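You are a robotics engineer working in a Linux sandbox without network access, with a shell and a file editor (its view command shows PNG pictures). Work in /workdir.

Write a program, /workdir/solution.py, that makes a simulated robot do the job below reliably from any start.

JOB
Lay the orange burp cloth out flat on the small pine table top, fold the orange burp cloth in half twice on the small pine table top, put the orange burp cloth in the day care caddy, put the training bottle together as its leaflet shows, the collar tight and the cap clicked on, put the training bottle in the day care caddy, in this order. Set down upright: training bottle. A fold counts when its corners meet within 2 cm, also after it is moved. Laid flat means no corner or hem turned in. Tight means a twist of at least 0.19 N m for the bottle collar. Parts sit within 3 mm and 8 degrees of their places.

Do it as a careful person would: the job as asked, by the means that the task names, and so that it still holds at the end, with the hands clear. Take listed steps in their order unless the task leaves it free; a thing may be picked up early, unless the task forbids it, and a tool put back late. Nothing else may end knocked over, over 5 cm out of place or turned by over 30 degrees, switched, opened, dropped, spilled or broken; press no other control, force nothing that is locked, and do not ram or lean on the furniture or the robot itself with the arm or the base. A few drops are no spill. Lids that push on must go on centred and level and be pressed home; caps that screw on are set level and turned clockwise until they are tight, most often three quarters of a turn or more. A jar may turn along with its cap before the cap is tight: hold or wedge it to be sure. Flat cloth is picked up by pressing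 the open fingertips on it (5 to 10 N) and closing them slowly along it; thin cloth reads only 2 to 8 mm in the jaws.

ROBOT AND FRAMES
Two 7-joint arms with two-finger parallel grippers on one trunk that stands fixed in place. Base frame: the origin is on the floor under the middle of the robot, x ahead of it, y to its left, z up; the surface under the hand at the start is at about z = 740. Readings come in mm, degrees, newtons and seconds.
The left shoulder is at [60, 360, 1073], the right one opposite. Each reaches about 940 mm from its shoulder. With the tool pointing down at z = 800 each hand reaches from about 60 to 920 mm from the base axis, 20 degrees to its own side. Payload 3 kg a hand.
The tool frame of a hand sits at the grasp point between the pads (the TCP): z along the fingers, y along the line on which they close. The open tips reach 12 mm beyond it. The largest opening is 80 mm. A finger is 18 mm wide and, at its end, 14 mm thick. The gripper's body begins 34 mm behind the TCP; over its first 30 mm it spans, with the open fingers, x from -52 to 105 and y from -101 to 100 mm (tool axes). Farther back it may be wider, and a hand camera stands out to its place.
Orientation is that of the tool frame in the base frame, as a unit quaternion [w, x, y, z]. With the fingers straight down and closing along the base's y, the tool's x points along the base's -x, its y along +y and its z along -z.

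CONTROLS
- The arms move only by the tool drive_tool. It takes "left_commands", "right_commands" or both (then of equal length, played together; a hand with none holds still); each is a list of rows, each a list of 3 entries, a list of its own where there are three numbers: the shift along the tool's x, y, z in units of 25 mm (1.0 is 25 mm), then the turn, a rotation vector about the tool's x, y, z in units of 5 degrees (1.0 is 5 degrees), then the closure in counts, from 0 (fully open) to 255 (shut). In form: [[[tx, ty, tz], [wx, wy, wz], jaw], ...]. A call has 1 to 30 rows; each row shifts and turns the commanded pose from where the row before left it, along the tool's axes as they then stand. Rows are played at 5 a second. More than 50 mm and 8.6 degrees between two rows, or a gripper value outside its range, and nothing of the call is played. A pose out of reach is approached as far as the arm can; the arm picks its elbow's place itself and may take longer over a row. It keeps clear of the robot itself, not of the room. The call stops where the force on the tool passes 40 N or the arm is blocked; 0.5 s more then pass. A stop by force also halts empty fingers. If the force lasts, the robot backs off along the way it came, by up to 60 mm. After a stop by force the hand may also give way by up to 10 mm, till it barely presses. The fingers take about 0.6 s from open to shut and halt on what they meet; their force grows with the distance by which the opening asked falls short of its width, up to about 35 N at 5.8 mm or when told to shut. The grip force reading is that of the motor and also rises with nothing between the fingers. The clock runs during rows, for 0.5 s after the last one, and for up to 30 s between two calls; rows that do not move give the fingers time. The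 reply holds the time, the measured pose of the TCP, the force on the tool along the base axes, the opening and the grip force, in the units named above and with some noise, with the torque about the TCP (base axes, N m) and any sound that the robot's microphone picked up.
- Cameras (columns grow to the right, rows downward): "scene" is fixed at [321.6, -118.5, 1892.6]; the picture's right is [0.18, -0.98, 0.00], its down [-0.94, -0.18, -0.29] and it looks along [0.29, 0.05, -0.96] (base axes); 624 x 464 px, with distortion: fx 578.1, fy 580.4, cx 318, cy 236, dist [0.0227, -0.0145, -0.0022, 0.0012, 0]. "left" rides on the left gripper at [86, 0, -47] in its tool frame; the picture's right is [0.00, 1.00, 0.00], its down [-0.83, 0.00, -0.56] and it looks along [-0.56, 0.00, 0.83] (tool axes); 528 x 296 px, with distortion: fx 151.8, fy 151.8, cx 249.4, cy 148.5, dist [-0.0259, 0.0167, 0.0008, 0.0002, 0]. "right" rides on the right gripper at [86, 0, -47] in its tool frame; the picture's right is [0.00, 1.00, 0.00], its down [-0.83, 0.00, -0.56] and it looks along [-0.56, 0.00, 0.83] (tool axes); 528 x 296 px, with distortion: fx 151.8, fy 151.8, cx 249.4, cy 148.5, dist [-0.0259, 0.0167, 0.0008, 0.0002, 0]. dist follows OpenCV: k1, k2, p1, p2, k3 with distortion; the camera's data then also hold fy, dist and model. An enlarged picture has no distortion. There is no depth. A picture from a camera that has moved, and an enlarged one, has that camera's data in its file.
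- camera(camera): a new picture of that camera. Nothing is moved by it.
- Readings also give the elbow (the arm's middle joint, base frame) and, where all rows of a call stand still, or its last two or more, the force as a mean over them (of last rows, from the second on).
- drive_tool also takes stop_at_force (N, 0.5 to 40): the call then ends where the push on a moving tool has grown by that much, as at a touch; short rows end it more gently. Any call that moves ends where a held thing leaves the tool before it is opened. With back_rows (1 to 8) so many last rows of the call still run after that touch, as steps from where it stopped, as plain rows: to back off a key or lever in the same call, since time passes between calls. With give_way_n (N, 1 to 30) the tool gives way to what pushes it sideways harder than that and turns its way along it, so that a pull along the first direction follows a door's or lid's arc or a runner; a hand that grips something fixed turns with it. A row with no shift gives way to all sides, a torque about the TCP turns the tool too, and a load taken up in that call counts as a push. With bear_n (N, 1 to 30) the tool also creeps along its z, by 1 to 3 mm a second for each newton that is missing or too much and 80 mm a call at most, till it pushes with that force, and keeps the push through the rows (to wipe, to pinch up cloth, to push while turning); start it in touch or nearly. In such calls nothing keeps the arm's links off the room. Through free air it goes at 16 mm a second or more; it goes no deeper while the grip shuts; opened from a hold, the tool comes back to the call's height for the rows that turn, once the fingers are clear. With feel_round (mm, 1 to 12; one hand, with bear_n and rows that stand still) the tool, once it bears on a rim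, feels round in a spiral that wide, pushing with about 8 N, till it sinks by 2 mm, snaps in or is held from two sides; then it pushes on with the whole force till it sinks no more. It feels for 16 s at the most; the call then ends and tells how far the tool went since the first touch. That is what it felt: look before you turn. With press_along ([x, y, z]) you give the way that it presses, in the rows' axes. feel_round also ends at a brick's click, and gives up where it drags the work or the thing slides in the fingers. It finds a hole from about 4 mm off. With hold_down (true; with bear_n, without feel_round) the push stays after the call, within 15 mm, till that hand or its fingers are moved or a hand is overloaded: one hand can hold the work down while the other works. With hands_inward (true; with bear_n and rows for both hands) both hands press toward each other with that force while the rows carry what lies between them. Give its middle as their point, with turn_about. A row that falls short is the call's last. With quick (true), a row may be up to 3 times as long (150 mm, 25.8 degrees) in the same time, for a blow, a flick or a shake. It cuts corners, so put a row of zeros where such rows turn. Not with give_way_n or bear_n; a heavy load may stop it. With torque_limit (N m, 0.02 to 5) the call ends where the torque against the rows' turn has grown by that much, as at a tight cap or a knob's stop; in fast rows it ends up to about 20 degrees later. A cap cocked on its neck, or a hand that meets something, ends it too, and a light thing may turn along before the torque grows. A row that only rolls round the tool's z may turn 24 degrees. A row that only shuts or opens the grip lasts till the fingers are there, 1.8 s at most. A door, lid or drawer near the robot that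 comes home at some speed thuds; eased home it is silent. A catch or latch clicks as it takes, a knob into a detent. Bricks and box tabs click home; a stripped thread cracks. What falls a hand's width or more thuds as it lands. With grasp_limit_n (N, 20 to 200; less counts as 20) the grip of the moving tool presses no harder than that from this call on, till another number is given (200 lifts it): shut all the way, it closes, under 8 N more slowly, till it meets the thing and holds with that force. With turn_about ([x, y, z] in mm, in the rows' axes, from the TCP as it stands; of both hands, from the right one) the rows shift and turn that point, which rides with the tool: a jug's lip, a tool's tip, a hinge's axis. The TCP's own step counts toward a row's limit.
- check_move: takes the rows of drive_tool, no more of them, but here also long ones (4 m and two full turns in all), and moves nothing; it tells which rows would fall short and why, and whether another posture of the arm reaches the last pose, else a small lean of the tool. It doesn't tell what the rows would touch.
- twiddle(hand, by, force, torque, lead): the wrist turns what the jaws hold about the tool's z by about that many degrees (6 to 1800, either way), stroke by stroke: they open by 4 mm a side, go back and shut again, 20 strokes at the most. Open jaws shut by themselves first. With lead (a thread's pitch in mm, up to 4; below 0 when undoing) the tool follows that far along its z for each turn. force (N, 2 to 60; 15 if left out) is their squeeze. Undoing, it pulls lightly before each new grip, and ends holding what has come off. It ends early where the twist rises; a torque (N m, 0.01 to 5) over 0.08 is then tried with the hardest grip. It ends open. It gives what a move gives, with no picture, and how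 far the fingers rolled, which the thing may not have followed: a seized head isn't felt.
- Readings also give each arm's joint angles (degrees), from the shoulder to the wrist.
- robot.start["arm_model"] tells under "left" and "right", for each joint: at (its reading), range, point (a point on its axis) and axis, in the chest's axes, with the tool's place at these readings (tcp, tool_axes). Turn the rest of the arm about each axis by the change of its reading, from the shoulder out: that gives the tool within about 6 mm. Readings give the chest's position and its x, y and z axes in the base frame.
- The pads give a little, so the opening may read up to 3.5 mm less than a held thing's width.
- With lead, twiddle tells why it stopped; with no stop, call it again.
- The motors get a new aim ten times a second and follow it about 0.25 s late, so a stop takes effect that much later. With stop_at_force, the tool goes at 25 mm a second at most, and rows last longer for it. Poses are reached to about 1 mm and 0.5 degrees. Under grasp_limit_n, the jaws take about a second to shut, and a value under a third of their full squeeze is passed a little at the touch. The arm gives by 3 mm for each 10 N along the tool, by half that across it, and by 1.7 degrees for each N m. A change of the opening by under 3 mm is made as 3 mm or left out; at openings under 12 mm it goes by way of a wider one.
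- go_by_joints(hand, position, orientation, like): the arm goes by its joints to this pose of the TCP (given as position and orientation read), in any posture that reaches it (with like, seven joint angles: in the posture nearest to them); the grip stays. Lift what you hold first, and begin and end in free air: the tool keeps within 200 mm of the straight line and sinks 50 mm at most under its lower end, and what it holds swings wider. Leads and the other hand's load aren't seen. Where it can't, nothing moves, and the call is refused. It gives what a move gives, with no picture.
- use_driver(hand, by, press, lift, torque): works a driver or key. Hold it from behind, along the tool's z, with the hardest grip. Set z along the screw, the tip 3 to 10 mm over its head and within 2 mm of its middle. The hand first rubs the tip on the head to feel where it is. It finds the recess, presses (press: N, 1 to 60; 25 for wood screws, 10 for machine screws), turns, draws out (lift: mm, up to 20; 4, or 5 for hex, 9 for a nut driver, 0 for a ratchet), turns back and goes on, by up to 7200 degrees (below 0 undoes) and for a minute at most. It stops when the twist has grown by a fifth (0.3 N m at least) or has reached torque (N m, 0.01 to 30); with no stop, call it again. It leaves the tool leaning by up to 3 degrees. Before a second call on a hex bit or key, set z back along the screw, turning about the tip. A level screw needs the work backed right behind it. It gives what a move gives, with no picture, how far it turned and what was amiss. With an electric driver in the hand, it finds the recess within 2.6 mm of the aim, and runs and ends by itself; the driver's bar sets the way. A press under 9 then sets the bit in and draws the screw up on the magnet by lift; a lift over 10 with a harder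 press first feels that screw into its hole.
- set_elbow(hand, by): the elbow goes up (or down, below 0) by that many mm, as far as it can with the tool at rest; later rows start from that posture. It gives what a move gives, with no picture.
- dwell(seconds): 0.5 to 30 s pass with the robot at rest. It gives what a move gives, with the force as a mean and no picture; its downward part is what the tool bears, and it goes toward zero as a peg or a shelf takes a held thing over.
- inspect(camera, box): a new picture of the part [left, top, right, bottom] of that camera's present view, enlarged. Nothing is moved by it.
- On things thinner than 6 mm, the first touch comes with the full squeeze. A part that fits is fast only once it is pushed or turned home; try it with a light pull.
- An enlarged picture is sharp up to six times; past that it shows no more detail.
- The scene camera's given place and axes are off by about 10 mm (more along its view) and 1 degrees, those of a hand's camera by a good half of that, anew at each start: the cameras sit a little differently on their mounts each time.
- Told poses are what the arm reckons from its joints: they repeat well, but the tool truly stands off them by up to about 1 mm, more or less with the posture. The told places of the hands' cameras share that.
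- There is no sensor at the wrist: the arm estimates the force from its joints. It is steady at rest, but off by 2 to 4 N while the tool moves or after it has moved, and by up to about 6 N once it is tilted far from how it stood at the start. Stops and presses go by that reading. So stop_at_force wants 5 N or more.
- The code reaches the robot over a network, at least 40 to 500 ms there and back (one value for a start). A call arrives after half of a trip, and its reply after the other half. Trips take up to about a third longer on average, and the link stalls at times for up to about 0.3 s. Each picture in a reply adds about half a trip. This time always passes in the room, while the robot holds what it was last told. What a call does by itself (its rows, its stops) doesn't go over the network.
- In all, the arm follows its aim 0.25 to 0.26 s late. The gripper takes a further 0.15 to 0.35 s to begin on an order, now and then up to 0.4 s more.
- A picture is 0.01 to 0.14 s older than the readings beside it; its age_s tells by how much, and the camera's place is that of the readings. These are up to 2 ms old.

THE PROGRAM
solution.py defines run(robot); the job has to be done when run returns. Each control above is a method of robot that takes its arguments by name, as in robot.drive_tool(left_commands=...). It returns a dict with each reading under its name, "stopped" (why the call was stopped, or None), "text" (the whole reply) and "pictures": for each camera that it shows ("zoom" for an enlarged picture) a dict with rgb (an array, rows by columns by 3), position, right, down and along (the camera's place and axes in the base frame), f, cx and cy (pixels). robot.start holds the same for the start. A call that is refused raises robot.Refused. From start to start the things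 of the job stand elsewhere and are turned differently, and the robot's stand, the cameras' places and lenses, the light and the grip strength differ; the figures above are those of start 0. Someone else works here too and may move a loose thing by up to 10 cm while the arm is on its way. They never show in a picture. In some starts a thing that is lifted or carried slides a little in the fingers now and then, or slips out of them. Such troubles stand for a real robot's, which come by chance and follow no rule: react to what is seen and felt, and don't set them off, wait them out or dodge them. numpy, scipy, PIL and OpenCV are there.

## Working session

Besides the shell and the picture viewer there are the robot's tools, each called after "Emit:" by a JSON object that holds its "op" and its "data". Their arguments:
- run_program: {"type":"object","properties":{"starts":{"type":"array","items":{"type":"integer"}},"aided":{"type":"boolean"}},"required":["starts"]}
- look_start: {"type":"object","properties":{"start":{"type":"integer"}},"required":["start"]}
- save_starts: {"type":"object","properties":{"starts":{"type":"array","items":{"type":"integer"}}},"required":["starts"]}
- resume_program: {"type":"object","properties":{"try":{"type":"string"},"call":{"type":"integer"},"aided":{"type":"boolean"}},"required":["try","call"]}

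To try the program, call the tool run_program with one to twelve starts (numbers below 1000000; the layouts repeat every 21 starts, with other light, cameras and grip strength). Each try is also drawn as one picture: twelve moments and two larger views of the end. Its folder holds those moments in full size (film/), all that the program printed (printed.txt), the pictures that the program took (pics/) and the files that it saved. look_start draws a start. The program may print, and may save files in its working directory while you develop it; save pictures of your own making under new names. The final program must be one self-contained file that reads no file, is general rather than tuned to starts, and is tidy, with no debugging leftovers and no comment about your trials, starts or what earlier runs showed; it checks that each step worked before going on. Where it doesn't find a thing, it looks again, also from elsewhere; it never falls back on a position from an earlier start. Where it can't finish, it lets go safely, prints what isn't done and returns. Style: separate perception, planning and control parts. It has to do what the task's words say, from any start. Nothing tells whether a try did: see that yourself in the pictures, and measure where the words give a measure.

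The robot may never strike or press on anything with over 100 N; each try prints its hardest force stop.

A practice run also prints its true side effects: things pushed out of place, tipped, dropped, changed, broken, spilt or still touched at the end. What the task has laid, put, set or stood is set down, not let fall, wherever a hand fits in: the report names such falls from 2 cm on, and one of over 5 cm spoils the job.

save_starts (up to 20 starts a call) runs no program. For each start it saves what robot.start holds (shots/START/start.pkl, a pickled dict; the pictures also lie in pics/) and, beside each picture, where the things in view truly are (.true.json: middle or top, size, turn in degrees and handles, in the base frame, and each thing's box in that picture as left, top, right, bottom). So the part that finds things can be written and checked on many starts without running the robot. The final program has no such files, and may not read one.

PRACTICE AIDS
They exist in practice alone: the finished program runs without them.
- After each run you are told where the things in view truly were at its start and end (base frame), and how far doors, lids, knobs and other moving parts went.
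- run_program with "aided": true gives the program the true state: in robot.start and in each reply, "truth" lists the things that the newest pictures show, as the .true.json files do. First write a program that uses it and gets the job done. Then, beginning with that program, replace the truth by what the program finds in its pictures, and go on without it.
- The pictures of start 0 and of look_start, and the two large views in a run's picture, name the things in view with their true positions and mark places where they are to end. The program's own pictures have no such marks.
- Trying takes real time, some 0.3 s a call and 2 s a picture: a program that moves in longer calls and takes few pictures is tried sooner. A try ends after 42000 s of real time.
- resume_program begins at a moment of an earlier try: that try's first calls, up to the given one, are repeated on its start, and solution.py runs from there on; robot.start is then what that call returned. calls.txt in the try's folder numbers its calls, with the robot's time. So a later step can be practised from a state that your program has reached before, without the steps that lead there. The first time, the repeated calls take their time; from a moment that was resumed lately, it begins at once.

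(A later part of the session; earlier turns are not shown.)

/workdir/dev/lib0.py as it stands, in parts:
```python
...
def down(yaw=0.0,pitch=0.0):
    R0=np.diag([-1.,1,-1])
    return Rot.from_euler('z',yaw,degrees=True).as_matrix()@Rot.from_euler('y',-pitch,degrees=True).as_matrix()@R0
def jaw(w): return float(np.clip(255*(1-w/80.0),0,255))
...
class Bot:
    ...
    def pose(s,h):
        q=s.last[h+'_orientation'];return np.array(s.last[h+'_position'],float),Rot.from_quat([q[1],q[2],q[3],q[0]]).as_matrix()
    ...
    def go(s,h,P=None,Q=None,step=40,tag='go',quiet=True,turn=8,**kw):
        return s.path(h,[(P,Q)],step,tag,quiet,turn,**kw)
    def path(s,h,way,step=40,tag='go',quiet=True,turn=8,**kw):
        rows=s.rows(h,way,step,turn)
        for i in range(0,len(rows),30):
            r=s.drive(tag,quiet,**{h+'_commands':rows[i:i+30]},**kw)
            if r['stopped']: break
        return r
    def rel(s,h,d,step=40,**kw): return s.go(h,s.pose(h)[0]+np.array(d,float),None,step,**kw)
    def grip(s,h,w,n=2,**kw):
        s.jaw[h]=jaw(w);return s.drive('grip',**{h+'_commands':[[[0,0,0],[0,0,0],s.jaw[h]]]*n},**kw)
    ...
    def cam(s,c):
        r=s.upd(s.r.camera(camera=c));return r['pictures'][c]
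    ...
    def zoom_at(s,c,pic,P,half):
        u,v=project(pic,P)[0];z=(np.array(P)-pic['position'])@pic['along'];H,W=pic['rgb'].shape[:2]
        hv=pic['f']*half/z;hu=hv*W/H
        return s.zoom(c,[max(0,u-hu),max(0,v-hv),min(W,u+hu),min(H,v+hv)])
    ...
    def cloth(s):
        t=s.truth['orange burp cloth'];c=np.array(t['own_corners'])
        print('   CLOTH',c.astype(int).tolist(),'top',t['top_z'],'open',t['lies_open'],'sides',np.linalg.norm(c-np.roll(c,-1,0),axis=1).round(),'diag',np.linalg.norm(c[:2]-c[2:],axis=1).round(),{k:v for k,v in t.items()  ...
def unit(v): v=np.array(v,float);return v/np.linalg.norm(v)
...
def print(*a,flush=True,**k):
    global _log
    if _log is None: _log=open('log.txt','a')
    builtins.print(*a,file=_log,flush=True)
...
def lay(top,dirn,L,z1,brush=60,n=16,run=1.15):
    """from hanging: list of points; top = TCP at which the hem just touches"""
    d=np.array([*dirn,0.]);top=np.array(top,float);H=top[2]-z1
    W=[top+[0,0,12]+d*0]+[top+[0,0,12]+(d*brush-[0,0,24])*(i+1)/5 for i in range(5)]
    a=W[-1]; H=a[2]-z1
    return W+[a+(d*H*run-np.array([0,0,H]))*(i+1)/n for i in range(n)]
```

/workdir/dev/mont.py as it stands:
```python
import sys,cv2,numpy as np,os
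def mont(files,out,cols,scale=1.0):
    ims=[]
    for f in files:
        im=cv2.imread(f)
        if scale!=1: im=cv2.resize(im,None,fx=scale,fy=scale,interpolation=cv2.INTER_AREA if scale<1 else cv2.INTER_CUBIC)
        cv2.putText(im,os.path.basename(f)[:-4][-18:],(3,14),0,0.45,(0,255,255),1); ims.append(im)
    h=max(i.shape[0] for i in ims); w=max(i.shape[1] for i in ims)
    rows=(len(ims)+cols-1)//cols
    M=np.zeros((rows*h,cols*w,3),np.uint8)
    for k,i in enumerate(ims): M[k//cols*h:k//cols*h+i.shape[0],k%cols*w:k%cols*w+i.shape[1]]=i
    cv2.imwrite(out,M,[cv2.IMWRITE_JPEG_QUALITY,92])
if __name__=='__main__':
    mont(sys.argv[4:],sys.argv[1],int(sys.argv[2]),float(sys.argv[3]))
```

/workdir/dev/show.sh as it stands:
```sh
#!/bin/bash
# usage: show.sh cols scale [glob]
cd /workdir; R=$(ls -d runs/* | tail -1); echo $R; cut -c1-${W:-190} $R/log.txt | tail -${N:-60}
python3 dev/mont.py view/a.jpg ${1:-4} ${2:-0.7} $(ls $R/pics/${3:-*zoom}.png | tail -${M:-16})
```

```bash
/workdir/dev/show.sh 3 0.8
```

```text
runs/018_start15
   CLOTH [[470, -242, 741], [747, -252, 741], [740, 121, 741], [464, 119, 741]] top 749.0 open 0.97 sides [277. 373. 276. 361.] diag [452. 467.] {}
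[28.1/8] touch left [601.6, 70.2, 753.2] F=[-0.2, 0.6, 1.4] w=41.7 g=0.1 ['stopped in row 7 (left hand): the force on the tool changed by as much']
[31.1/17] touch right [610.4, -196.5, 753.9] F=[-0.2, 1.0, -1.3] w=42.3 g=0.0 ['stopped in row 7 (right hand): the force on the tool changed by as muc']
[32.3/20] multi left [602.0, 69.8, 753.1] F=[-1.5, 1.0, 6.8] w=41.7 g=0.2 
[32.3/20] multi right [611.1, -196.1, 753.5] F=[0.1, 0.9, 7.4] w=41.7 g=0.0 
[37.1/37] multi left [602.3, 69.8, 753.3] F=[-1.7, 0.0, 8.1] w=1.7 g=43.0 
[37.1/37] multi right [610.8, -196.0, 753.5] F=[-1.7, 1.1, 7.1] w=1.7 g=42.5 
   CLOTH [[519, -242, 741], [702, -248, 741], [687, 121, 741], [508, 119, 741]] top 827.0 open 0.63 sides [183. 369. 179. 361.] diag [400. 415.] {}
   CLOTH [[580, -235, 751], [605, -246, 748], [629, 118, 762], [565, 120, 760]] top 887.0 open 0.13 sides [ 27. 365.  64. 355.] diag [357. 368.] {}
[45.2/69] multi left [571.4, 70.0, 856.6] F=[-0.4, 0.0, 0.8] w=1.7 g=42.7 
[45.2/69] multi right [580.3, -195.8, 856.5] F=[-0.8, -0.2, -1.1] w=1.7 g=42.7 
   CLOTH [[527, -244, 741], [535, -249, 741], [556, 117, 741], [514, 122, 742]] top 860.0 open 0.23 sides [  9. 367.  42. 366.] diag [362. 372.] {}
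[47.6/79] multi left [627.5, 69.8, 808.8] F=[-1.2, 0.3, 0.3] w=1.7 g=42.8 
[47.6/79] multi right [635.8, -196.0, 808.7] F=[-1.5, 0.3, -0.2] w=1.7 g=42.7 
   CLOTH [[539, -245, 741], [546, -250, 741], [548, 119, 741], [528, 120, 741]] top 812.0 open 0.39 sides [  9. 369.  20. 365.] diag [364. 370.] {}
[50.0/88] multi left [680.2, 68.1, 761.8] F=[-1.0, -0.6, 0.7] w=1.7 g=43.0 
[50.0/88] multi right [689.3, -197.7, 762.6] F=[-1.2, 0.4, -0.2] w=1.7 g=42.3 
   CLOTH [[568, -248, 741], [574, -252, 741], [583, 122, 741], [563, 123, 741]] top 767.0 open 0.47 sides [  7. 374.  20. 371.] diag [370. 375.] {}
[51.9/94] multi left [680.4, 68.3, 762.0] F=[-1.1, -0.4, 0.4] w=39.8 g=0.0 
[51.9/94] multi right [689.4, -197.7, 762.6] F=[-1.0, 0.2, -0.6] w=39.8 g=0.0 
   CLOTH [[568, -247, 741], [574, -251, 741], [581, 121, 741], [561, 122, 741]] top 768.0 open 0.49 sides [  7. 372.  20. 369.] diag [368. 373.] {}
   CLOTH [[568, -247, 741], [574, -251, 741], [581, 121, 741], [561, 122, 741]] top 768.0 open 0.49 sides [  7. 372.  20. 369.] diag [368. 373.] {}
```

View /workdir/view/a.jpg

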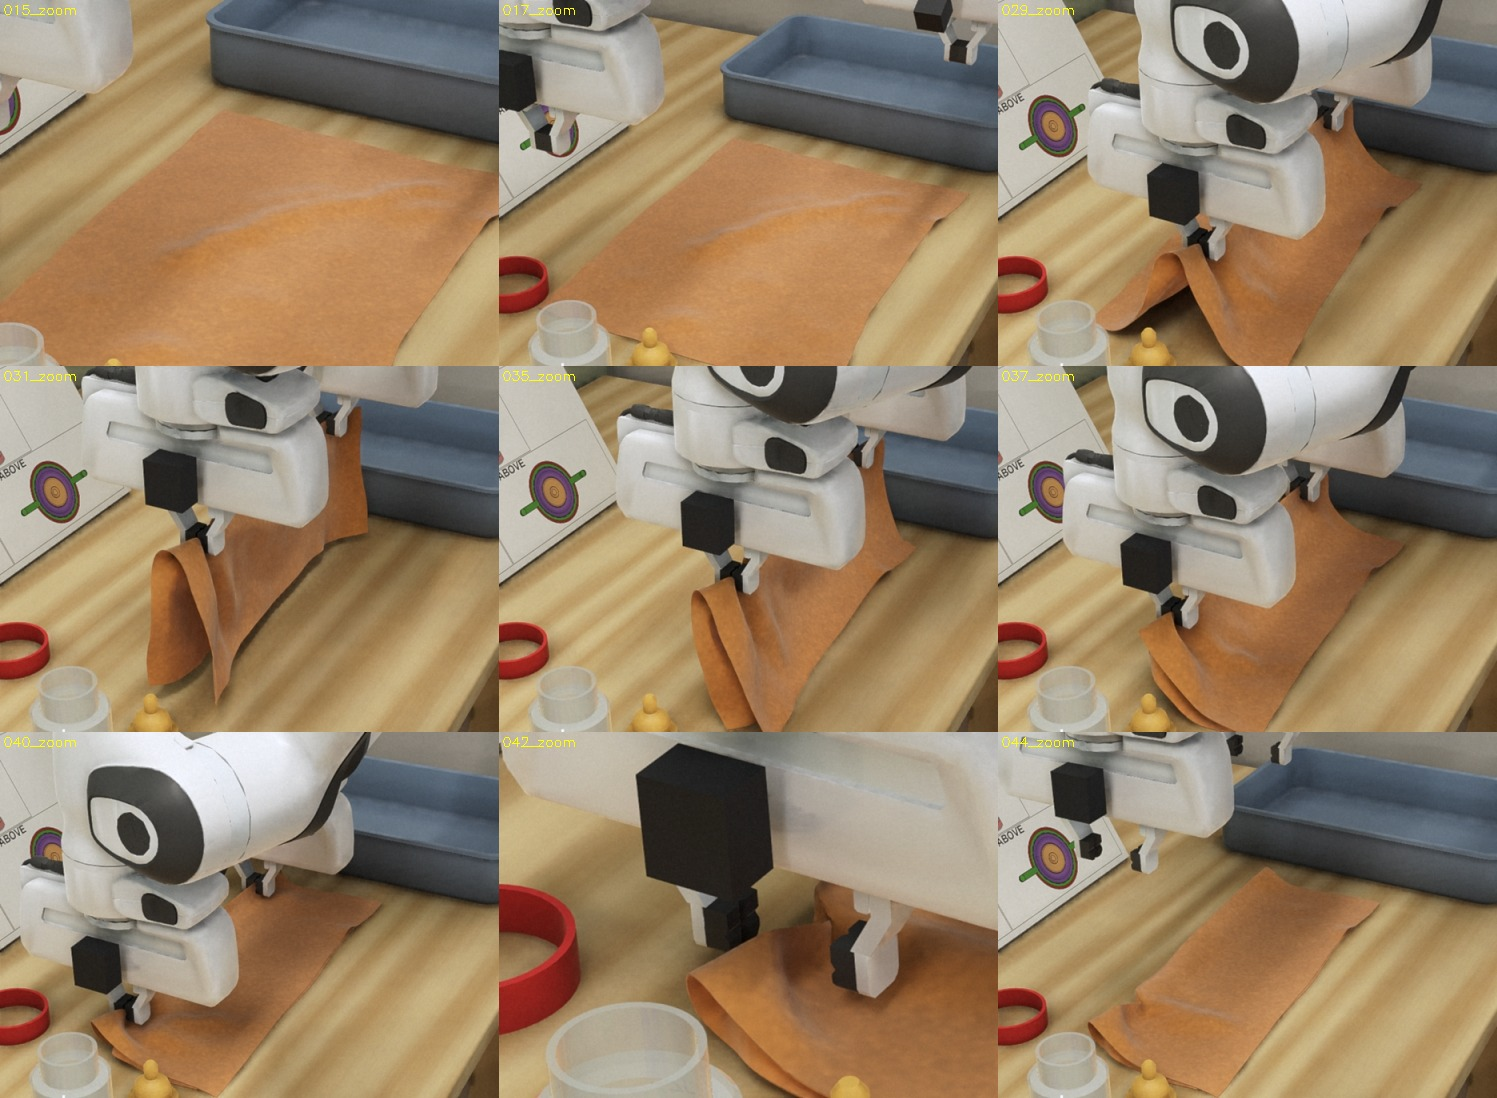

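```bash
cd /workdir; tail -2 runs/018_start15/calls.txt; cat > solution.py <<'EOF'
import sys; sys.path.insert(0,'/workdir/dev')
from lib0 import *
def gaps(c): print('   gaps',[int(np.linalg.norm(c[i]-c[j])) for i in range(4) for j in range(i)])
def run(robot):
    b=Bot(robot); sc=b.cam('scene')
    def snap(P=None,hf=170): b.zoom_at('scene',sc,[610,-60,790] if P is None else P,hf); c=b.cloth()[:,:2]; gaps(c); return c
    c=snap()
    b.go('left',[480,420,1050],down(0))
    v=unit(c[2]+c[3]-c[0]-c[1]); u=np.array([v[1],-v[0]]); yaw=np.degrees(np.arctan2(u[1],u[0]))
    h='right'; W=46
    P=c.mean(0)+68*u; b.jaw[h]=jaw(W)
    for z in (900,785): b.go(h,[*P,z],down(yaw),25)
    b.pinch2([h],W,F=9,z0=765)
    p0=b.pose(h)[0]; L=186-W/2
    b.go(h,p0+[0,0,L*.5],None,12); snap()
    b.go(h,p0+[0,0,L+15],None,12); snap()
    way=lay(p0+[*(-130*v),L],v,L,768,run=1.1)
    b.go(h,way[0]+[0,0,5],None,12)
    for a,z in ((0,6),(6,14),(14,22)):
        b.multi({h:[(q,down(yaw)) for q in way[a:z]]},quiet=False); snap()
    b.grip(h,16); b.rel(h,[*(30*v),12],6); b.rel(h,[0,0,150],20); c=snap()
    snap([*c.mean(0),745],70)
EOF
```

```text
34 54.3 s drive_tool
35 54.4 s inspect
```

Emit:
{"op": "resume_program", "data": {"try": "018_start15", "call": 35, "aided": true}}

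```text
start 15: the program ran to its end; ended at 96 s after 25 calls; force stops 0; side effects: none; picture: runs/019_start15/film.png
truly, at the start (base frame, mm): orange burp cloth middle [606.0, -102.0, 751.0], its own corners [[505.0, -196.0, 741.0], [737.0, -275.0, 746.0], [709.0, -6.0, 741.0], [475.0, 71.0, 742.0]], 59% lying open; small pine table top top [760.0, -82.0, 740.0], turned 90.0 degrees; day caddy top [620.0, -395.0, 744.0], turned -90.0 degrees; training bottle middle [621.0, 231.0, 789.0], turned 8.0 degrees; name band middle [774.0, 111.0, 749.0], turned 20.0 degrees; handle ring middle [487.0, 285.0, 757.0], turned -90.0 degrees; air vent middle [473.0, 146.0, 751.0], turned 128.0 degrees; bottle nipple middle [608.0, 148.0, 758.0], turned 151.0 degrees; bottle collar middle [636.0, 323.0, 752.0], turned -114.0 degrees; travel cap middle [807.0, 231.0, 761.0], turned -62.0 degrees; day care caddy middle [620.0, -395.0, 770.0], turned -90.0 degrees; lemon bar middle [550.0, 483.0, 754.0], turned -89.0 degrees; chocolate chip blondie middle [660.0, 483.0, 754.0], turned -93.0 degrees; small baking sheet middle [605.0, 520.0, 746.0], turned -90.0 degrees; fudge brownie middle [550.0, 558.0, 754.0], turned -87.0 degrees; raspberry bar middle [660.0, 558.0, 754.0], turned -91.0 degrees
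truly, at the end (base frame, mm): orange burp cloth middle [647.0, -81.0, 751.0], its own corners [[551.0, -146.0, 741.0], [703.0, -207.0, 741.0], [680.0, -83.0, 741.0], [555.0, -135.0, 741.0]], 30% lying open; small pine table top top [760.0, -82.0, 740.0], turned 90.0 degrees; training bottle middle [621.0, 231.0, 789.0], turned 8.0 degrees; name band middle [775.0, 112.0, 749.0], turned 19.0 degrees; handle ring middle [487.0, 285.0, 757.0], turned -90.0 degrees; air vent middle [473.0, 146.0, 751.0], turned 128.0 degrees; bottle nipple middle [608.0, 148.0, 758.0], turned 151.0 degrees; bottle collar middle [636.0, 323.0, 752.0], turned -114.0 degrees; travel cap middle [807.0, 231.0, 761.0], turned -62.0 degrees; lemon bar middle [550.0, 483.0, 754.0], turned -89.0 degrees; fudge brownie middle [550.0, 558.0, 754.0], turned -87.0 degrees; bottle leaflet middle [960.0, -11.0, 873.0], turned -90.0 degrees; small baking sheet middle [605.0, 520.0, 746.0], turned -90.0 degrees; chocolate chip blondie middle [660.0, 483.0, 754.0], turned -93.0 degrees; raspberry bar middle [660.0, 558.0, 754.0], turned -91.0 degrees; brown pizza box inner wall middle [610.0, 691.0, 741.0], turned to -0.0 degrees (shut 90.0, open 0.0)
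truly, parts that move: brown pizza box inner wall turns from 90 (shut) to 0 (open) degrees: -0 at the start, -0 to -0 on the way, -0 at the end
```

```bash
M=8 N=30 /workdir/dev/show.sh 4 0.75
```

```text
runs/019_start15
   CLOTH [[568, -247, 741], [574, -251, 741], [581, 121, 741], [561, 122, 741]] top 768.0 open 0.49 sides [  7. 372.  20. 369.] diag [368. 373.] {}
   gaps [7, 368, 372, 369, 373, 20]
[66.1/15] touch right [639.5, -63.0, 754.2] F=[-0.9, -0.2, -0.3] w=45.9 g=0.1 ['stopped in row 9 (right hand): the force on the tool changed by as muc']
[67.3/20] multi right [640.0, -62.7, 753.7] F=[-2.4, -1.0, 8.6] w=45.9 g=0.6 
[75.2/50] multi right [640.4, -62.4, 753.7] F=[-1.9, 1.1, 8.9] w=2.5 g=5.2 
   CLOTH [[538, -187, 741], [579, -245, 741], [588, 113, 743], [543, 61, 741]] top 830.0 open 0.43 sides [ 71. 358.  69. 248.] diag [304. 308.] {}
   gaps [71, 304, 358, 248, 308, 68]
   CLOTH [[573, -77, 743], [636, -163, 741], [650, 26, 743], [565, -49, 750]] top 933.0 open 0.16 sides [107. 190. 114.  30.] diag [129. 135.] {}
   gaps [106, 128, 189, 29, 134, 113]
[84.8/90] multi right [640.4, -132.3, 904.7] F=[-2.3, -2.6, 1.0] w=1.7 g=43.0 
   CLOTH [[566, -193, 741], [633, -225, 741], [679, -87, 742], [567, -171, 741]] top 905.0 open 0.18 sides [ 74. 145. 140.  22.] diag [155.  85.] {}
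   gaps [74, 154, 145, 22, 85, 140]
[87.2/100] multi right [640.6, -57.0, 836.2] F=[-1.8, -1.1, 0.8] w=1.7 g=43.5 
   CLOTH [[565, -199, 743], [635, -226, 741], [678, -86, 742], [565, -165, 741]] top 836.0 open 0.26 sides [ 75. 146. 138.  34.] diag [160.  93.] {}
   gaps [75, 159, 146, 34, 92, 137]
[89.6/111] multi right [640.6, 17.6, 768.7] F=[-2.2, 0.2, 0.4] w=1.7 g=42.7 
   CLOTH [[551, -147, 741], [702, -207, 741], [680, -83, 741], [556, -135, 741]] top 793.0 open 0.29 sides [162. 126. 134.  13.] diag [144. 163.] {}
   gaps [162, 144, 125, 13, 162, 134]
[91.2/117] grip right [640.4, 17.7, 768.6] F=[-1.9, 0.7, 0.1] w=15.7 g=0.0 
   CLOTH [[551, -146, 741], [703, -207, 741], [680, -83, 741], [555, -135, 741]] top 790.0 open 0.3 sides [164. 126. 135.  12.] diag [144. 165.] {}
   gaps [163, 143, 126, 11, 164, 135]
   CLOTH [[551, -146, 741], [703, -207, 741], [680, -83, 741], [555, -135, 741]] top 790.0 open 0.3 sides [164. 126. 135.  12.] diag [144. 165.] {}
   gaps [163, 143, 126, 11, 164, 135]
```

View /workdir/view/a.jpg

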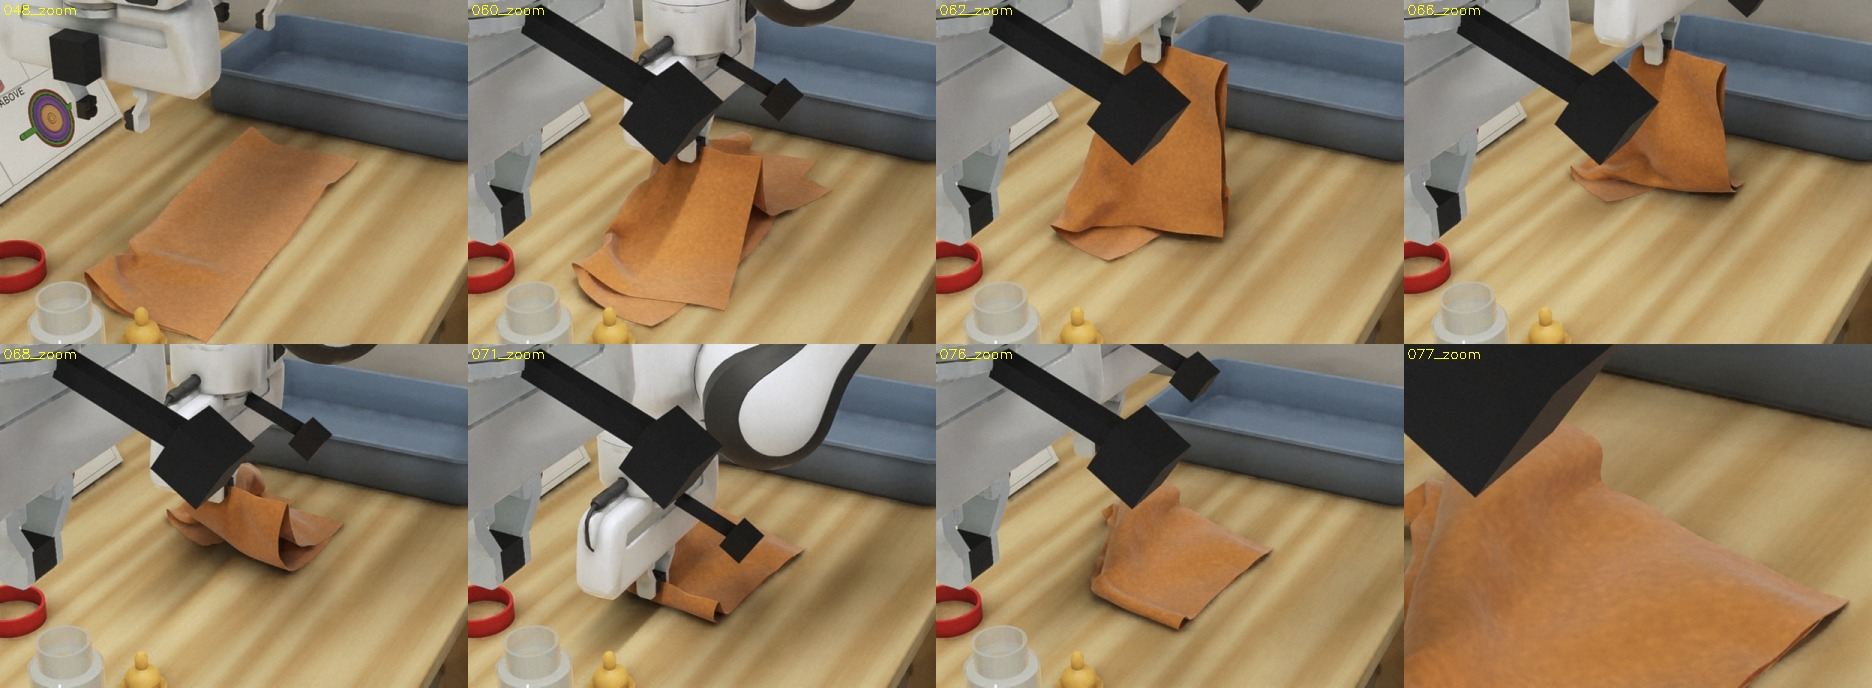

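```bash
cd /workdir; cat > solution.py <<'EOF'
import sys; sys.path.insert(0,'/workdir/dev')
from lib0 import *
def gaps(c): print('   gaps',[int(np.linalg.norm(c[i]-c[j])) for i in range(4) for j in range(i)])
def run(robot):
    b=Bot(robot); sc=b.cam('scene')
    def snap(P=None,hf=170): b.zoom_at('scene',sc,[610,-60,790] if P is None else P,hf); c=b.cloth()[:,:2]; return c
    c=snap()
    b.go('left',[332,620,1050],down(0))
    h='right'
    for dx,y,W,F,yaw in [(124,-62,46,8,0),(115,-62,56,8,0),(68,-62,46,20,0),(4,-62,46,10,0),(68,-62,64,5,0)]:
        v=unit(c[2]+c[3]-c[0]-c[1]); u=np.array([v[1],-v[0]])
        P=c.mean(0)+dx*u; b.jaw[h]=jaw(W); print('TRIAL',dx,W,F,P)
        for z in (860,785): b.go(h,[*P,z],down(yaw),25)
        b.pinch2([h],W,F=F,z0=765,dw=6)
        b.rel(h,[0,0,25],10,quiet=False); snap([*P,760],70)
        b.rel(h,[0,0,-20],5); b.grip(h,W,quiet=True); b.rel(h,[0,0,100],20); c=snap([*P,760],130)
EOF
```

```text
(no output)
```

Emit:
{"op": "resume_program", "data": {"try": "018_start15", "call": 35, "aided": true}}

```text
start 15: the program ran to its end; ended at 163 s after 63 calls; force stops 0; side effects: none; picture: runs/020_start15/film.png
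truly, at the start (base frame, mm): orange burp cloth middle [606.0, -102.0, 751.0], its own corners [[505.0, -196.0, 741.0], [737.0, -275.0, 746.0], [709.0, -6.0, 741.0], [475.0, 71.0, 742.0]], 59% lying open; small pine table top top [760.0, -82.0, 740.0], turned 90.0 degrees; day caddy top [620.0, -395.0, 744.0], turned -90.0 degrees; training bottle middle [621.0, 231.0, 789.0], turned 8.0 degrees; name band middle [774.0, 111.0, 749.0], turned 20.0 degrees; handle ring middle [487.0, 285.0, 757.0], turned -90.0 degrees; air vent middle [473.0, 146.0, 751.0], turned 128.0 degrees; bottle nipple middle [608.0, 148.0, 758.0], turned 151.0 degrees; bottle collar middle [636.0, 323.0, 752.0], turned -114.0 degrees; travel cap middle [807.0, 231.0, 761.0], turned -62.0 degrees; day care caddy middle [620.0, -395.0, 770.0], turned -90.0 degrees; lemon bar middle [550.0, 483.0, 754.0], turned -89.0 degrees; chocolate chip blondie middle [660.0, 483.0, 754.0], turned -93.0 degrees; small baking sheet middle [605.0, 520.0, 746.0], turned -90.0 degrees; fudge brownie middle [550.0, 558.0, 754.0], turned -87.0 degrees; raspberry bar middle [660.0, 558.0, 754.0], turned -91.0 degrees
truly, at the end (base frame, mm): orange burp cloth middle [651.0, -50.0, 745.0], its own corners [[597.0, -208.0, 742.0], [608.0, -218.0, 741.0], [605.0, 111.0, 743.0], [585.0, 100.0, 741.0]], 42% lying open; small pine table top top [760.0, -82.0, 740.0], turned 90.0 degrees; training bottle middle [621.0, 231.0, 789.0], turned 8.0 degrees; name band middle [775.0, 112.0, 749.0], turned 19.0 degrees; handle ring middle [487.0, 285.0, 757.0], turned -90.0 degrees; air vent middle [473.0, 146.0, 751.0], turned 128.0 degrees; bottle nipple middle [608.0, 148.0, 758.0], turned 151.0 degrees; bottle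 collar middle [636.0, 323.0, 752.0], turned -114.0 degrees; travel cap middle [807.0, 231.0, 761.0], turned -62.0 degrees; bottle leaflet middle [960.0, -11.0, 873.0], turned -90.0 degrees; day care caddy middle [620.0, -395.0, 770.0], turned -90.0 degrees; brown pizza box left front ear middle [492.0, 751.0, 741.0], turned to -0.0 degrees (shut 90.0, open 0.0); fudge brownie middle [550.0, 558.0, 754.0], turned -87.0 degrees; lemon bar middle [550.0, 483.0, 754.0], turned -89.0 degrees; brown pizza box inner wall middle [610.0, 691.0, 741.0], turned to -0.0 degrees (shut 90.0, open 0.0); small baking sheet middle [605.0, 520.0, 746.0], turned -90.0 degrees
truly, parts that move: brown pizza box left front ear turns from 90 (shut) to 0 (open) degrees: -0 at the start, -0 to -0 on the way, -0 at the end; brown pizza box inner wall turns from 90 (shut) to 0 (open) degrees: -0 at the start, -0 to -0 on the way, -0 at the end
```

```bash
M=10 N=40 W=150 /workdir/dev/show.sh 4 0.72
```

```text
runs/020_start15
   CLOTH [[568, -247, 741], [574, -251, 741], [581, 121, 741], [561, 122, 741]] top 768.0 open 0.49 sides [  7. 372.  20. 369.] diag [368. 373.] {}
TRIAL 124 46 8 [695.   -63.75]
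[67.3/20] touch right [695.9, -64.0, 754.1] F=[-1.8, -0.4, 0.5] w=45.9 g=0.0 ['stopped in row 10 (right hand): the force on the tool changed by as mu'
[68.5/25] multi right [696.3, -63.8, 753.8] F=[-3.5, -0.6, 8.2] w=45.9 g=0.1 
[77.1/57] multi right [696.5, -63.3, 754.1] F=[-0.3, 1.1, 7.8] w=1.7 g=6.7 
[78.3/62] go right [695.0, -63.8, 773.1] F=[-1.9, -1.0, -2.0] w=1.7 g=6.2 
   CLOTH [[583, -238, 741], [589, -245, 741], [602, 114, 742], [583, 113, 741]] top 771.0 open 0.45 sides [  9. 359.  19. 351.] diag [353. 358.] {}
   CLOTH [[580, -240, 741], [586, -247, 741], [602, 115, 742], [583, 114, 741]] top 767.0 open 0.46 sides [  9. 362.  19. 354.] diag [356. 361.] {}
TRIAL 115 56 8 [702.71 -67.55]
[89.6/89] touch right [702.7, -66.9, 753.9] F=[-2.6, 0.1, 2.5] w=56.0 g=0.1 ['stopped in row 9 (right hand): the force on the tool changed by as muc']
[90.9/94] multi right [702.6, -66.9, 753.8] F=[-3.2, -0.2, 7.1] w=56.0 g=0.0 
[101.1/132] multi right [703.0, -67.3, 753.8] F=[-1.6, 0.7, 7.7] w=5.3 g=5.0 
[102.3/137] go right [702.3, -68.2, 774.6] F=[-0.4, 0.0, -3.0] w=2.2 g=42.9 
   CLOTH [[602, -225, 741], [607, -233, 741], [602, 113, 741], [583, 110, 741]] top 784.0 open 0.44 sides [  9. 346.  19. 336.] diag [338. 344.] {}
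   CLOTH [[600, -229, 741], [605, -237, 741], [601, 113, 741], [583, 110, 741]] top 769.0 open 0.45 sides [  9. 350.  18. 339.] diag [342. 348.] {}
TRIAL 68 46 20 [665.22 -58.68]
[114.0/172] touch right [665.2, -58.8, 754.2] F=[-1.2, 0.9, 1.0] w=45.6 g=0.0 ['stopped in row 10 (right hand): the force on the tool changed by as mu
[115.3/176] multi right [667.2, -57.6, 753.9] F=[-6.2, -2.6, 19.1] w=45.6 g=0.3 
[119.3/194] multi right [668.4, -57.0, 753.8] F=[-1.1, -0.6, 19.1] w=3.4 g=42.7 
[120.5/200] go right [665.0, -58.6, 766.3] F=[-1.3, 0.9, -1.3] w=3.4 g=43.1 
   CLOTH [[600, -207, 741], [604, -214, 741], [603, 105, 742], [583, 98, 741]] top 785.0 open 0.4 sides [  8. 319.  21. 305.] diag [312. 313.] {}
   CLOTH [[592, -223, 741], [597, -231, 741], [600, 123, 742], [581, 116, 741]] top 763.0 open 0.45 sides [  9. 354.  20. 339.] diag [346. 347.] {}
TRIAL 4 46 10 [596.5 -53.7]
[132.3/235] touch right [597.0, -53.0, 754.7] F=[-1.2, 1.3, 1.4] w=45.9 g=0.1 ['stopped in row 10 (right hand): the force on the tool changed by as mu
[133.6/239] multi right [597.5, -52.7, 754.1] F=[-3.2, 0.1, 11.1] w=46.2 g=0.6 
[136.8/252] multi right [598.7, -52.1, 754.3] F=[-2.2, -0.4, 9.8] w=4.2 g=30.9 
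[138.0/258] go right [596.9, -52.9, 772.6] F=[-1.4, 0.6, -2.7] w=4.2 g=30.8 
   CLOTH [[580, -207, 742], [589, -218, 741], [593, 114, 743], [570, 96, 741]] top 775.0 open 0.43 sides [ 14. 332.  29. 303.] diag [321. 315.] {}
   CLOTH [[586, -226, 742], [596, -236, 741], [599, 126, 743], [580, 117, 741]] top 760.0 open 0.48 sides [ 14. 362.  21. 343.] diag [352. 353.] {}
TRIAL 68 64 5 [658.25 -54.46]
[149.2/288] touch right [659.8, -54.1, 754.1] F=[-1.1, -0.2, 0.7] w=64.1 g=0.0 ['stopped in row 11 (right hand): the force on the tool changed by as m
[150.4/293] multi right [659.8, -54.1, 753.9] F=[-1.2, -0.2, 4.4] w=64.1 g=0.0 
[156.1/318] multi right [659.7, -54.6, 754.0] F=[-1.5, -1.5, 4.7] w=7.3 g=23.4 
[157.3/324] go right [658.8, -55.0, 775.6] F=[-0.9, 0.8, -1.6] w=6.7 g=21.9 
   CLOTH [[597, -205, 742], [607, -215, 741], [605, 111, 742], [585, 99, 741]] top 798.0 open 0.41 sides [ 14. 326.  23. 304.] diag [316. 315.] {}
   CLOTH [[597, -208, 742], [608, -218, 741], [605, 111, 743], [585, 100, 741]] top 776.0 open 0.42 sides [ 15. 329.  23. 308.] diag [319. 319.] {}
```

View /workdir/view/a.jpg

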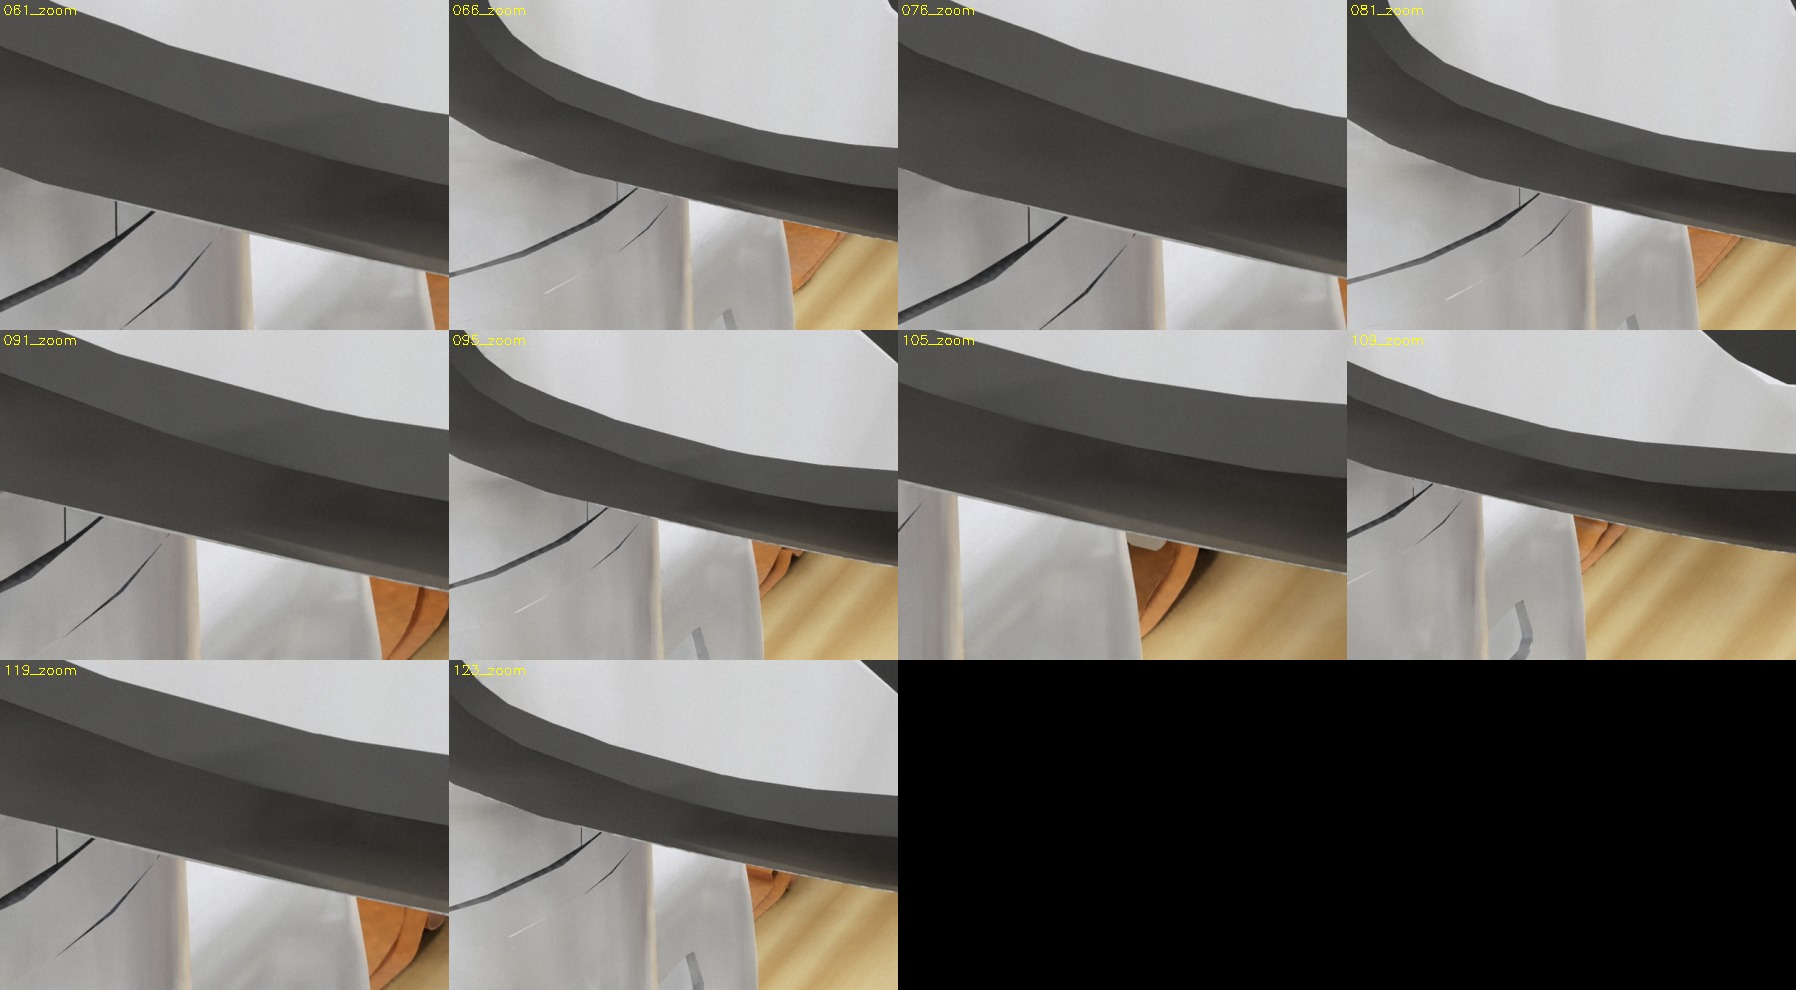

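```bash
cd /workdir; cat > solution.py <<'EOF'
import sys; sys.path.insert(0,'/workdir/dev')
from lib0 import *
def gaps(c): print('   gaps',[int(np.linalg.norm(c[i]-c[j])) for i in range(4) for j in range(i)])
def run(robot):
    b=Bot(robot); sc=b.cam('scene')
    def snap(P=None,hf=170): b.zoom_at('scene',sc,[610,-60,790] if P is None else P,hf); c=b.cloth()[:,:2]; gaps(c); return c
    c=snap()
    b.go('left',[620,300,1200],down(90))
    v=unit(c[2]+c[3]-c[0]-c[1]); u=np.array([v[1],-v[0]]); yaw=np.degrees(np.arctan2(u[1],u[0]))
    h='right'; W=52
    P=c.mean(0)+62*u; b.jaw[h]=jaw(W)
    for z in (900,785): b.go(h,[*P,z],down(yaw),25)
    b.pinch2([h],W,F=18,z0=765,dw=6)
    p0=b.pose(h)[0]; L=186-W/2
    b.go(h,p0+[0,0,L*.5],None,12,quiet=False); snap()
    b.go(h,p0+[0,0,L+15],None,12); snap()
    way=lay(p0+[*(-130*v),L],v,L,768,run=1.1)
    b.go(h,way[0]+[0,0,5],None,12)
    for a,z in ((0,6),(6,14),(14,22)):
        b.multi({h:[(q,down(yaw)) for q in way[a:z]]},quiet=False); snap()
    b.grip(h,20); b.rel(h,[*(30*v),12],6); b.rel(h,[0,0,150],20); c=snap()
    snap([*c.mean(0),745],70)
EOF
```

```text
(no output)
```

Emit:
{"op": "resume_program", "data": {"try": "018_start15", "call": 35, "aided": true}}

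```text
start 15: the program ran to its end; ended at 96 s after 26 calls; force stops 0; side effects: none; picture: runs/021_start15/film.png
truly, at the start (base frame, mm): orange burp cloth middle [606.0, -102.0, 751.0], its own corners [[505.0, -196.0, 741.0], [737.0, -275.0, 746.0], [709.0, -6.0, 741.0], [475.0, 71.0, 742.0]], 59% lying open; small pine table top top [760.0, -82.0, 740.0], turned 90.0 degrees; day caddy top [620.0, -395.0, 744.0], turned -90.0 degrees; training bottle middle [621.0, 231.0, 789.0], turned 8.0 degrees; name band middle [774.0, 111.0, 749.0], turned 20.0 degrees; handle ring middle [487.0, 285.0, 757.0], turned -90.0 degrees; air vent middle [473.0, 146.0, 751.0], turned 128.0 degrees; bottle nipple middle [608.0, 148.0, 758.0], turned 151.0 degrees; bottle collar middle [636.0, 323.0, 752.0], turned -114.0 degrees; travel cap middle [807.0, 231.0, 761.0], turned -62.0 degrees; day care caddy middle [620.0, -395.0, 770.0], turned -90.0 degrees; lemon bar middle [550.0, 483.0, 754.0], turned -89.0 degrees; chocolate chip blondie middle [660.0, 483.0, 754.0], turned -93.0 degrees; small baking sheet middle [605.0, 520.0, 746.0], turned -90.0 degrees; fudge brownie middle [550.0, 558.0, 754.0], turned -87.0 degrees; raspberry bar middle [660.0, 558.0, 754.0], turned -91.0 degrees
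truly, at the end (base frame, mm): orange burp cloth middle [643.0, -81.0, 753.0], its own corners [[559.0, -155.0, 745.0], [660.0, -190.0, 741.0], [654.0, -57.0, 741.0], [564.0, -141.0, 741.0]], 26% lying open; small pine table top top [760.0, -82.0, 740.0], turned 90.0 degrees; training bottle middle [621.0, 231.0, 789.0], turned 8.0 degrees; name band middle [775.0, 112.0, 749.0], turned 19.0 degrees; handle ring middle [487.0, 285.0, 757.0], turned -90.0 degrees; air vent middle [473.0, 146.0, 751.0], turned 128.0 degrees; bottle nipple middle [608.0, 148.0, 758.0], turned 151.0 degrees; bottle collar middle [636.0, 323.0, 752.0], turned -114.0 degrees; travel cap middle [807.0, 231.0, 761.0], turned -62.0 degrees; bottle leaflet middle [960.0, -11.0, 873.0], turned -90.0 degrees
```

```bash
M=8 N=30 W=150 /workdir/dev/show.sh 4 0.7
```

```text
runs/021_start15
   CLOTH [[568, -247, 741], [574, -251, 741], [581, 121, 741], [561, 122, 741]] top 768.0 open 0.49 sides [  7. 372.  20. 369.] diag [368. 373.] {}
   gaps [7, 368, 372, 369, 373, 20]
[65.8/14] touch right [633.7, -62.4, 754.2] F=[-2.4, -0.6, -0.4] w=51.8 g=0.1 ['stopped in row 10 (right hand): the force on the tool changed by as mu
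[67.0/18] multi right [634.9, -61.7, 753.9] F=[-6.2, -2.1, 19.1] w=51.8 g=0.2 
[69.2/24] multi right [635.7, -62.3, 754.0] F=[-0.9, -1.5, 3.3] w=34.2 g=0.3 ['stopped in row 3 (right hand): the held thing left the tool; the comma'
[75.8/44] multi right [638.1, -61.4, 753.8] F=[-4.0, -2.2, 17.3] w=2.0 g=16.1 
[77.8/51] go right [636.1, -62.9, 824.4] F=[-0.8, 0.0, -1.7] w=2.0 g=16.0 
   CLOTH [[554, -203, 741], [583, -242, 741], [590, 110, 743], [547, 66, 741]] top 826.0 open 0.43 sides [ 49. 352.  62. 269.] diag [315. 310.] {}
   gaps [48, 315, 352, 269, 310, 61]
   CLOTH [[575, -76, 741], [625, -158, 741], [641, 34, 743], [567, -56, 747]] top 930.0 open 0.16 sides [ 96. 193. 117.  22.] diag [128. 117.] {}
   gaps [96, 128, 192, 21, 117, 116]
[85.3/79] multi right [638.7, -131.9, 900.7] F=[-2.5, 0.0, -1.8] w=2.0 g=16.0 
   CLOTH [[568, -205, 741], [635, -205, 741], [663, -81, 743], [573, -183, 741]] top 902.0 open 0.16 sides [ 67. 127. 136.  23.] diag [156.  66.] {}
   gaps [67, 156, 127, 22, 65, 136]
[87.7/90] multi right [637.8, -57.7, 834.7] F=[-0.8, -1.6, -0.3] w=2.0 g=15.8 
   CLOTH [[567, -203, 741], [635, -205, 741], [663, -81, 742], [573, -184, 741]] top 836.0 open 0.23 sides [ 68. 127. 137.  20.] diag [155.  65.] {}
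   gaps [68, 155, 127, 19, 65, 136]
[90.1/100] multi right [637.1, 15.9, 767.8] F=[-1.3, -0.2, 0.4] w=2.0 g=16.0 
   CLOTH [[559, -155, 743], [661, -190, 741], [654, -57, 741], [564, -141, 741]] top 797.0 open 0.25 sides [108. 133. 123.  15.] diag [137. 109.] {}
   gaps [107, 136, 133, 14, 108, 123]
[91.7/106] grip right [637.1, 15.7, 767.7] F=[-1.4, -0.1, 0.2] w=19.9 g=0.1 
   CLOTH [[559, -155, 745], [660, -190, 741], [654, -57, 741], [564, -141, 741]] top 797.0 open 0.26 sides [107. 133. 123.  15.] diag [137. 108.] {}
   gaps [106, 136, 133, 14, 107, 123]
   CLOTH [[559, -155, 745], [660, -190, 741], [654, -57, 741], [564, -141, 741]] top 797.0 open 0.26 sides [107. 133. 123.  15.] diag [137. 108.] {}
   gaps [106, 136, 133, 14, 107, 123]
```

View /workdir/view/a.jpg

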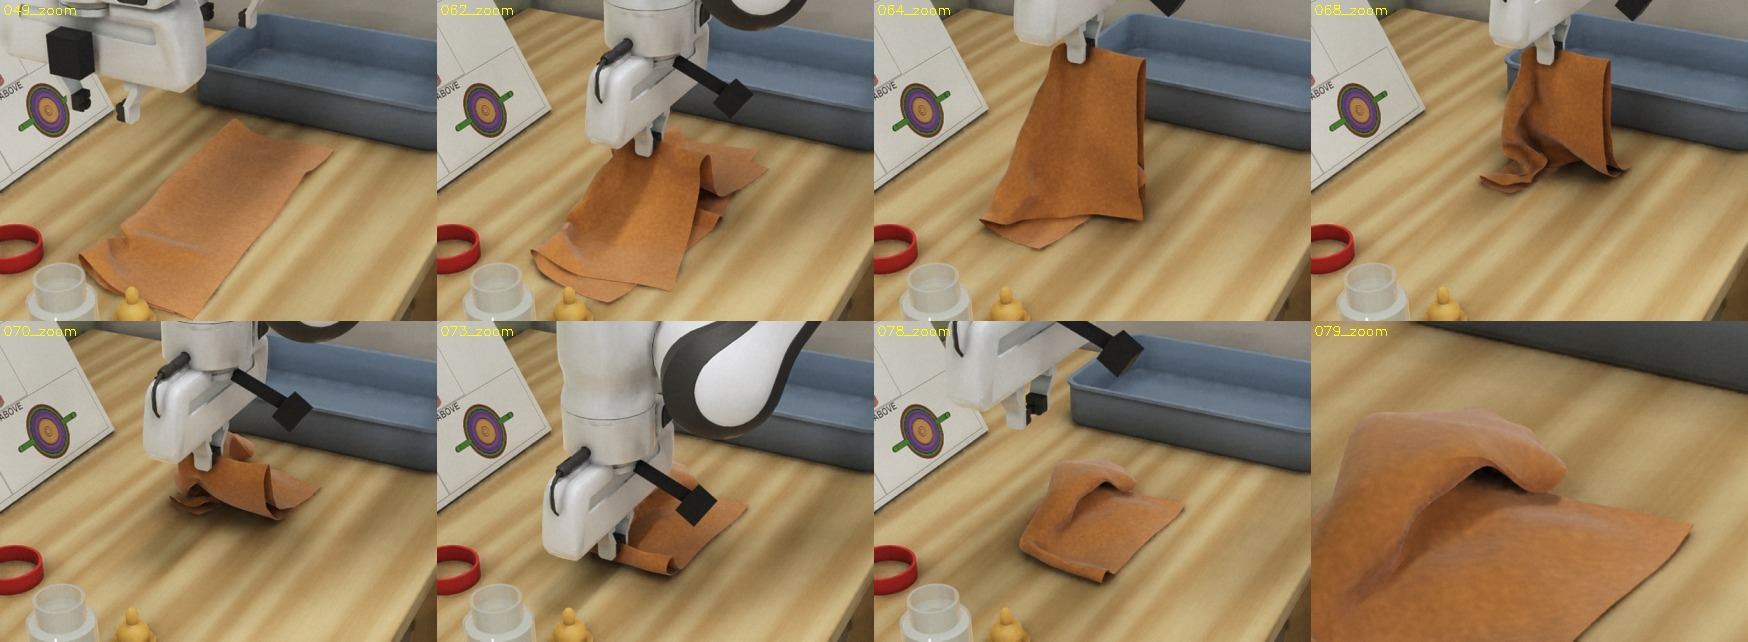

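```bash
cd /workdir; cat > solution.py <<'EOF'
import sys; sys.path.insert(0,'/workdir/dev')
from lib0 import *
def run(robot):
    b=Bot(robot); sc=b.cam('scene')
    def snap(P=None,hf=170): b.zoom_at('scene',sc,[610,-60,790] if P is None else P,hf); c=b.cloth()[:,:2]; return c
    c=snap()
    b.go('left',[620,300,1200],down(90))
    h='right'
    v=unit(c[2]+c[3]-c[0]-c[1]); u=np.array([v[1],-v[0]])
    for dx,W,F in [(62,78,14)]:
        P=c.mean(0)+dx*u; b.jaw[h]=jaw(W); print('TRIAL',dx,W,F,P)
        for z in (860,785): b.go(h,[*P,z],down(0),25)
        b.pinch2([h],W,F=F,z0=765,dw=6)
        b.rel(h,[0,0,20],10,quiet=False); snap([*P,760],90)
        b.rel(h,[0,0,-12],5); b.grip(h,W,quiet=True); b.rel(h,[0,0,100],20); c=snap([*P,760],130)
    p=(c[2]+c[3])/2+30*u-30*v
    b.drag({h:(p,p+20*v,0)},F=6); c=snap()
EOF
```

```text
(no output)
```

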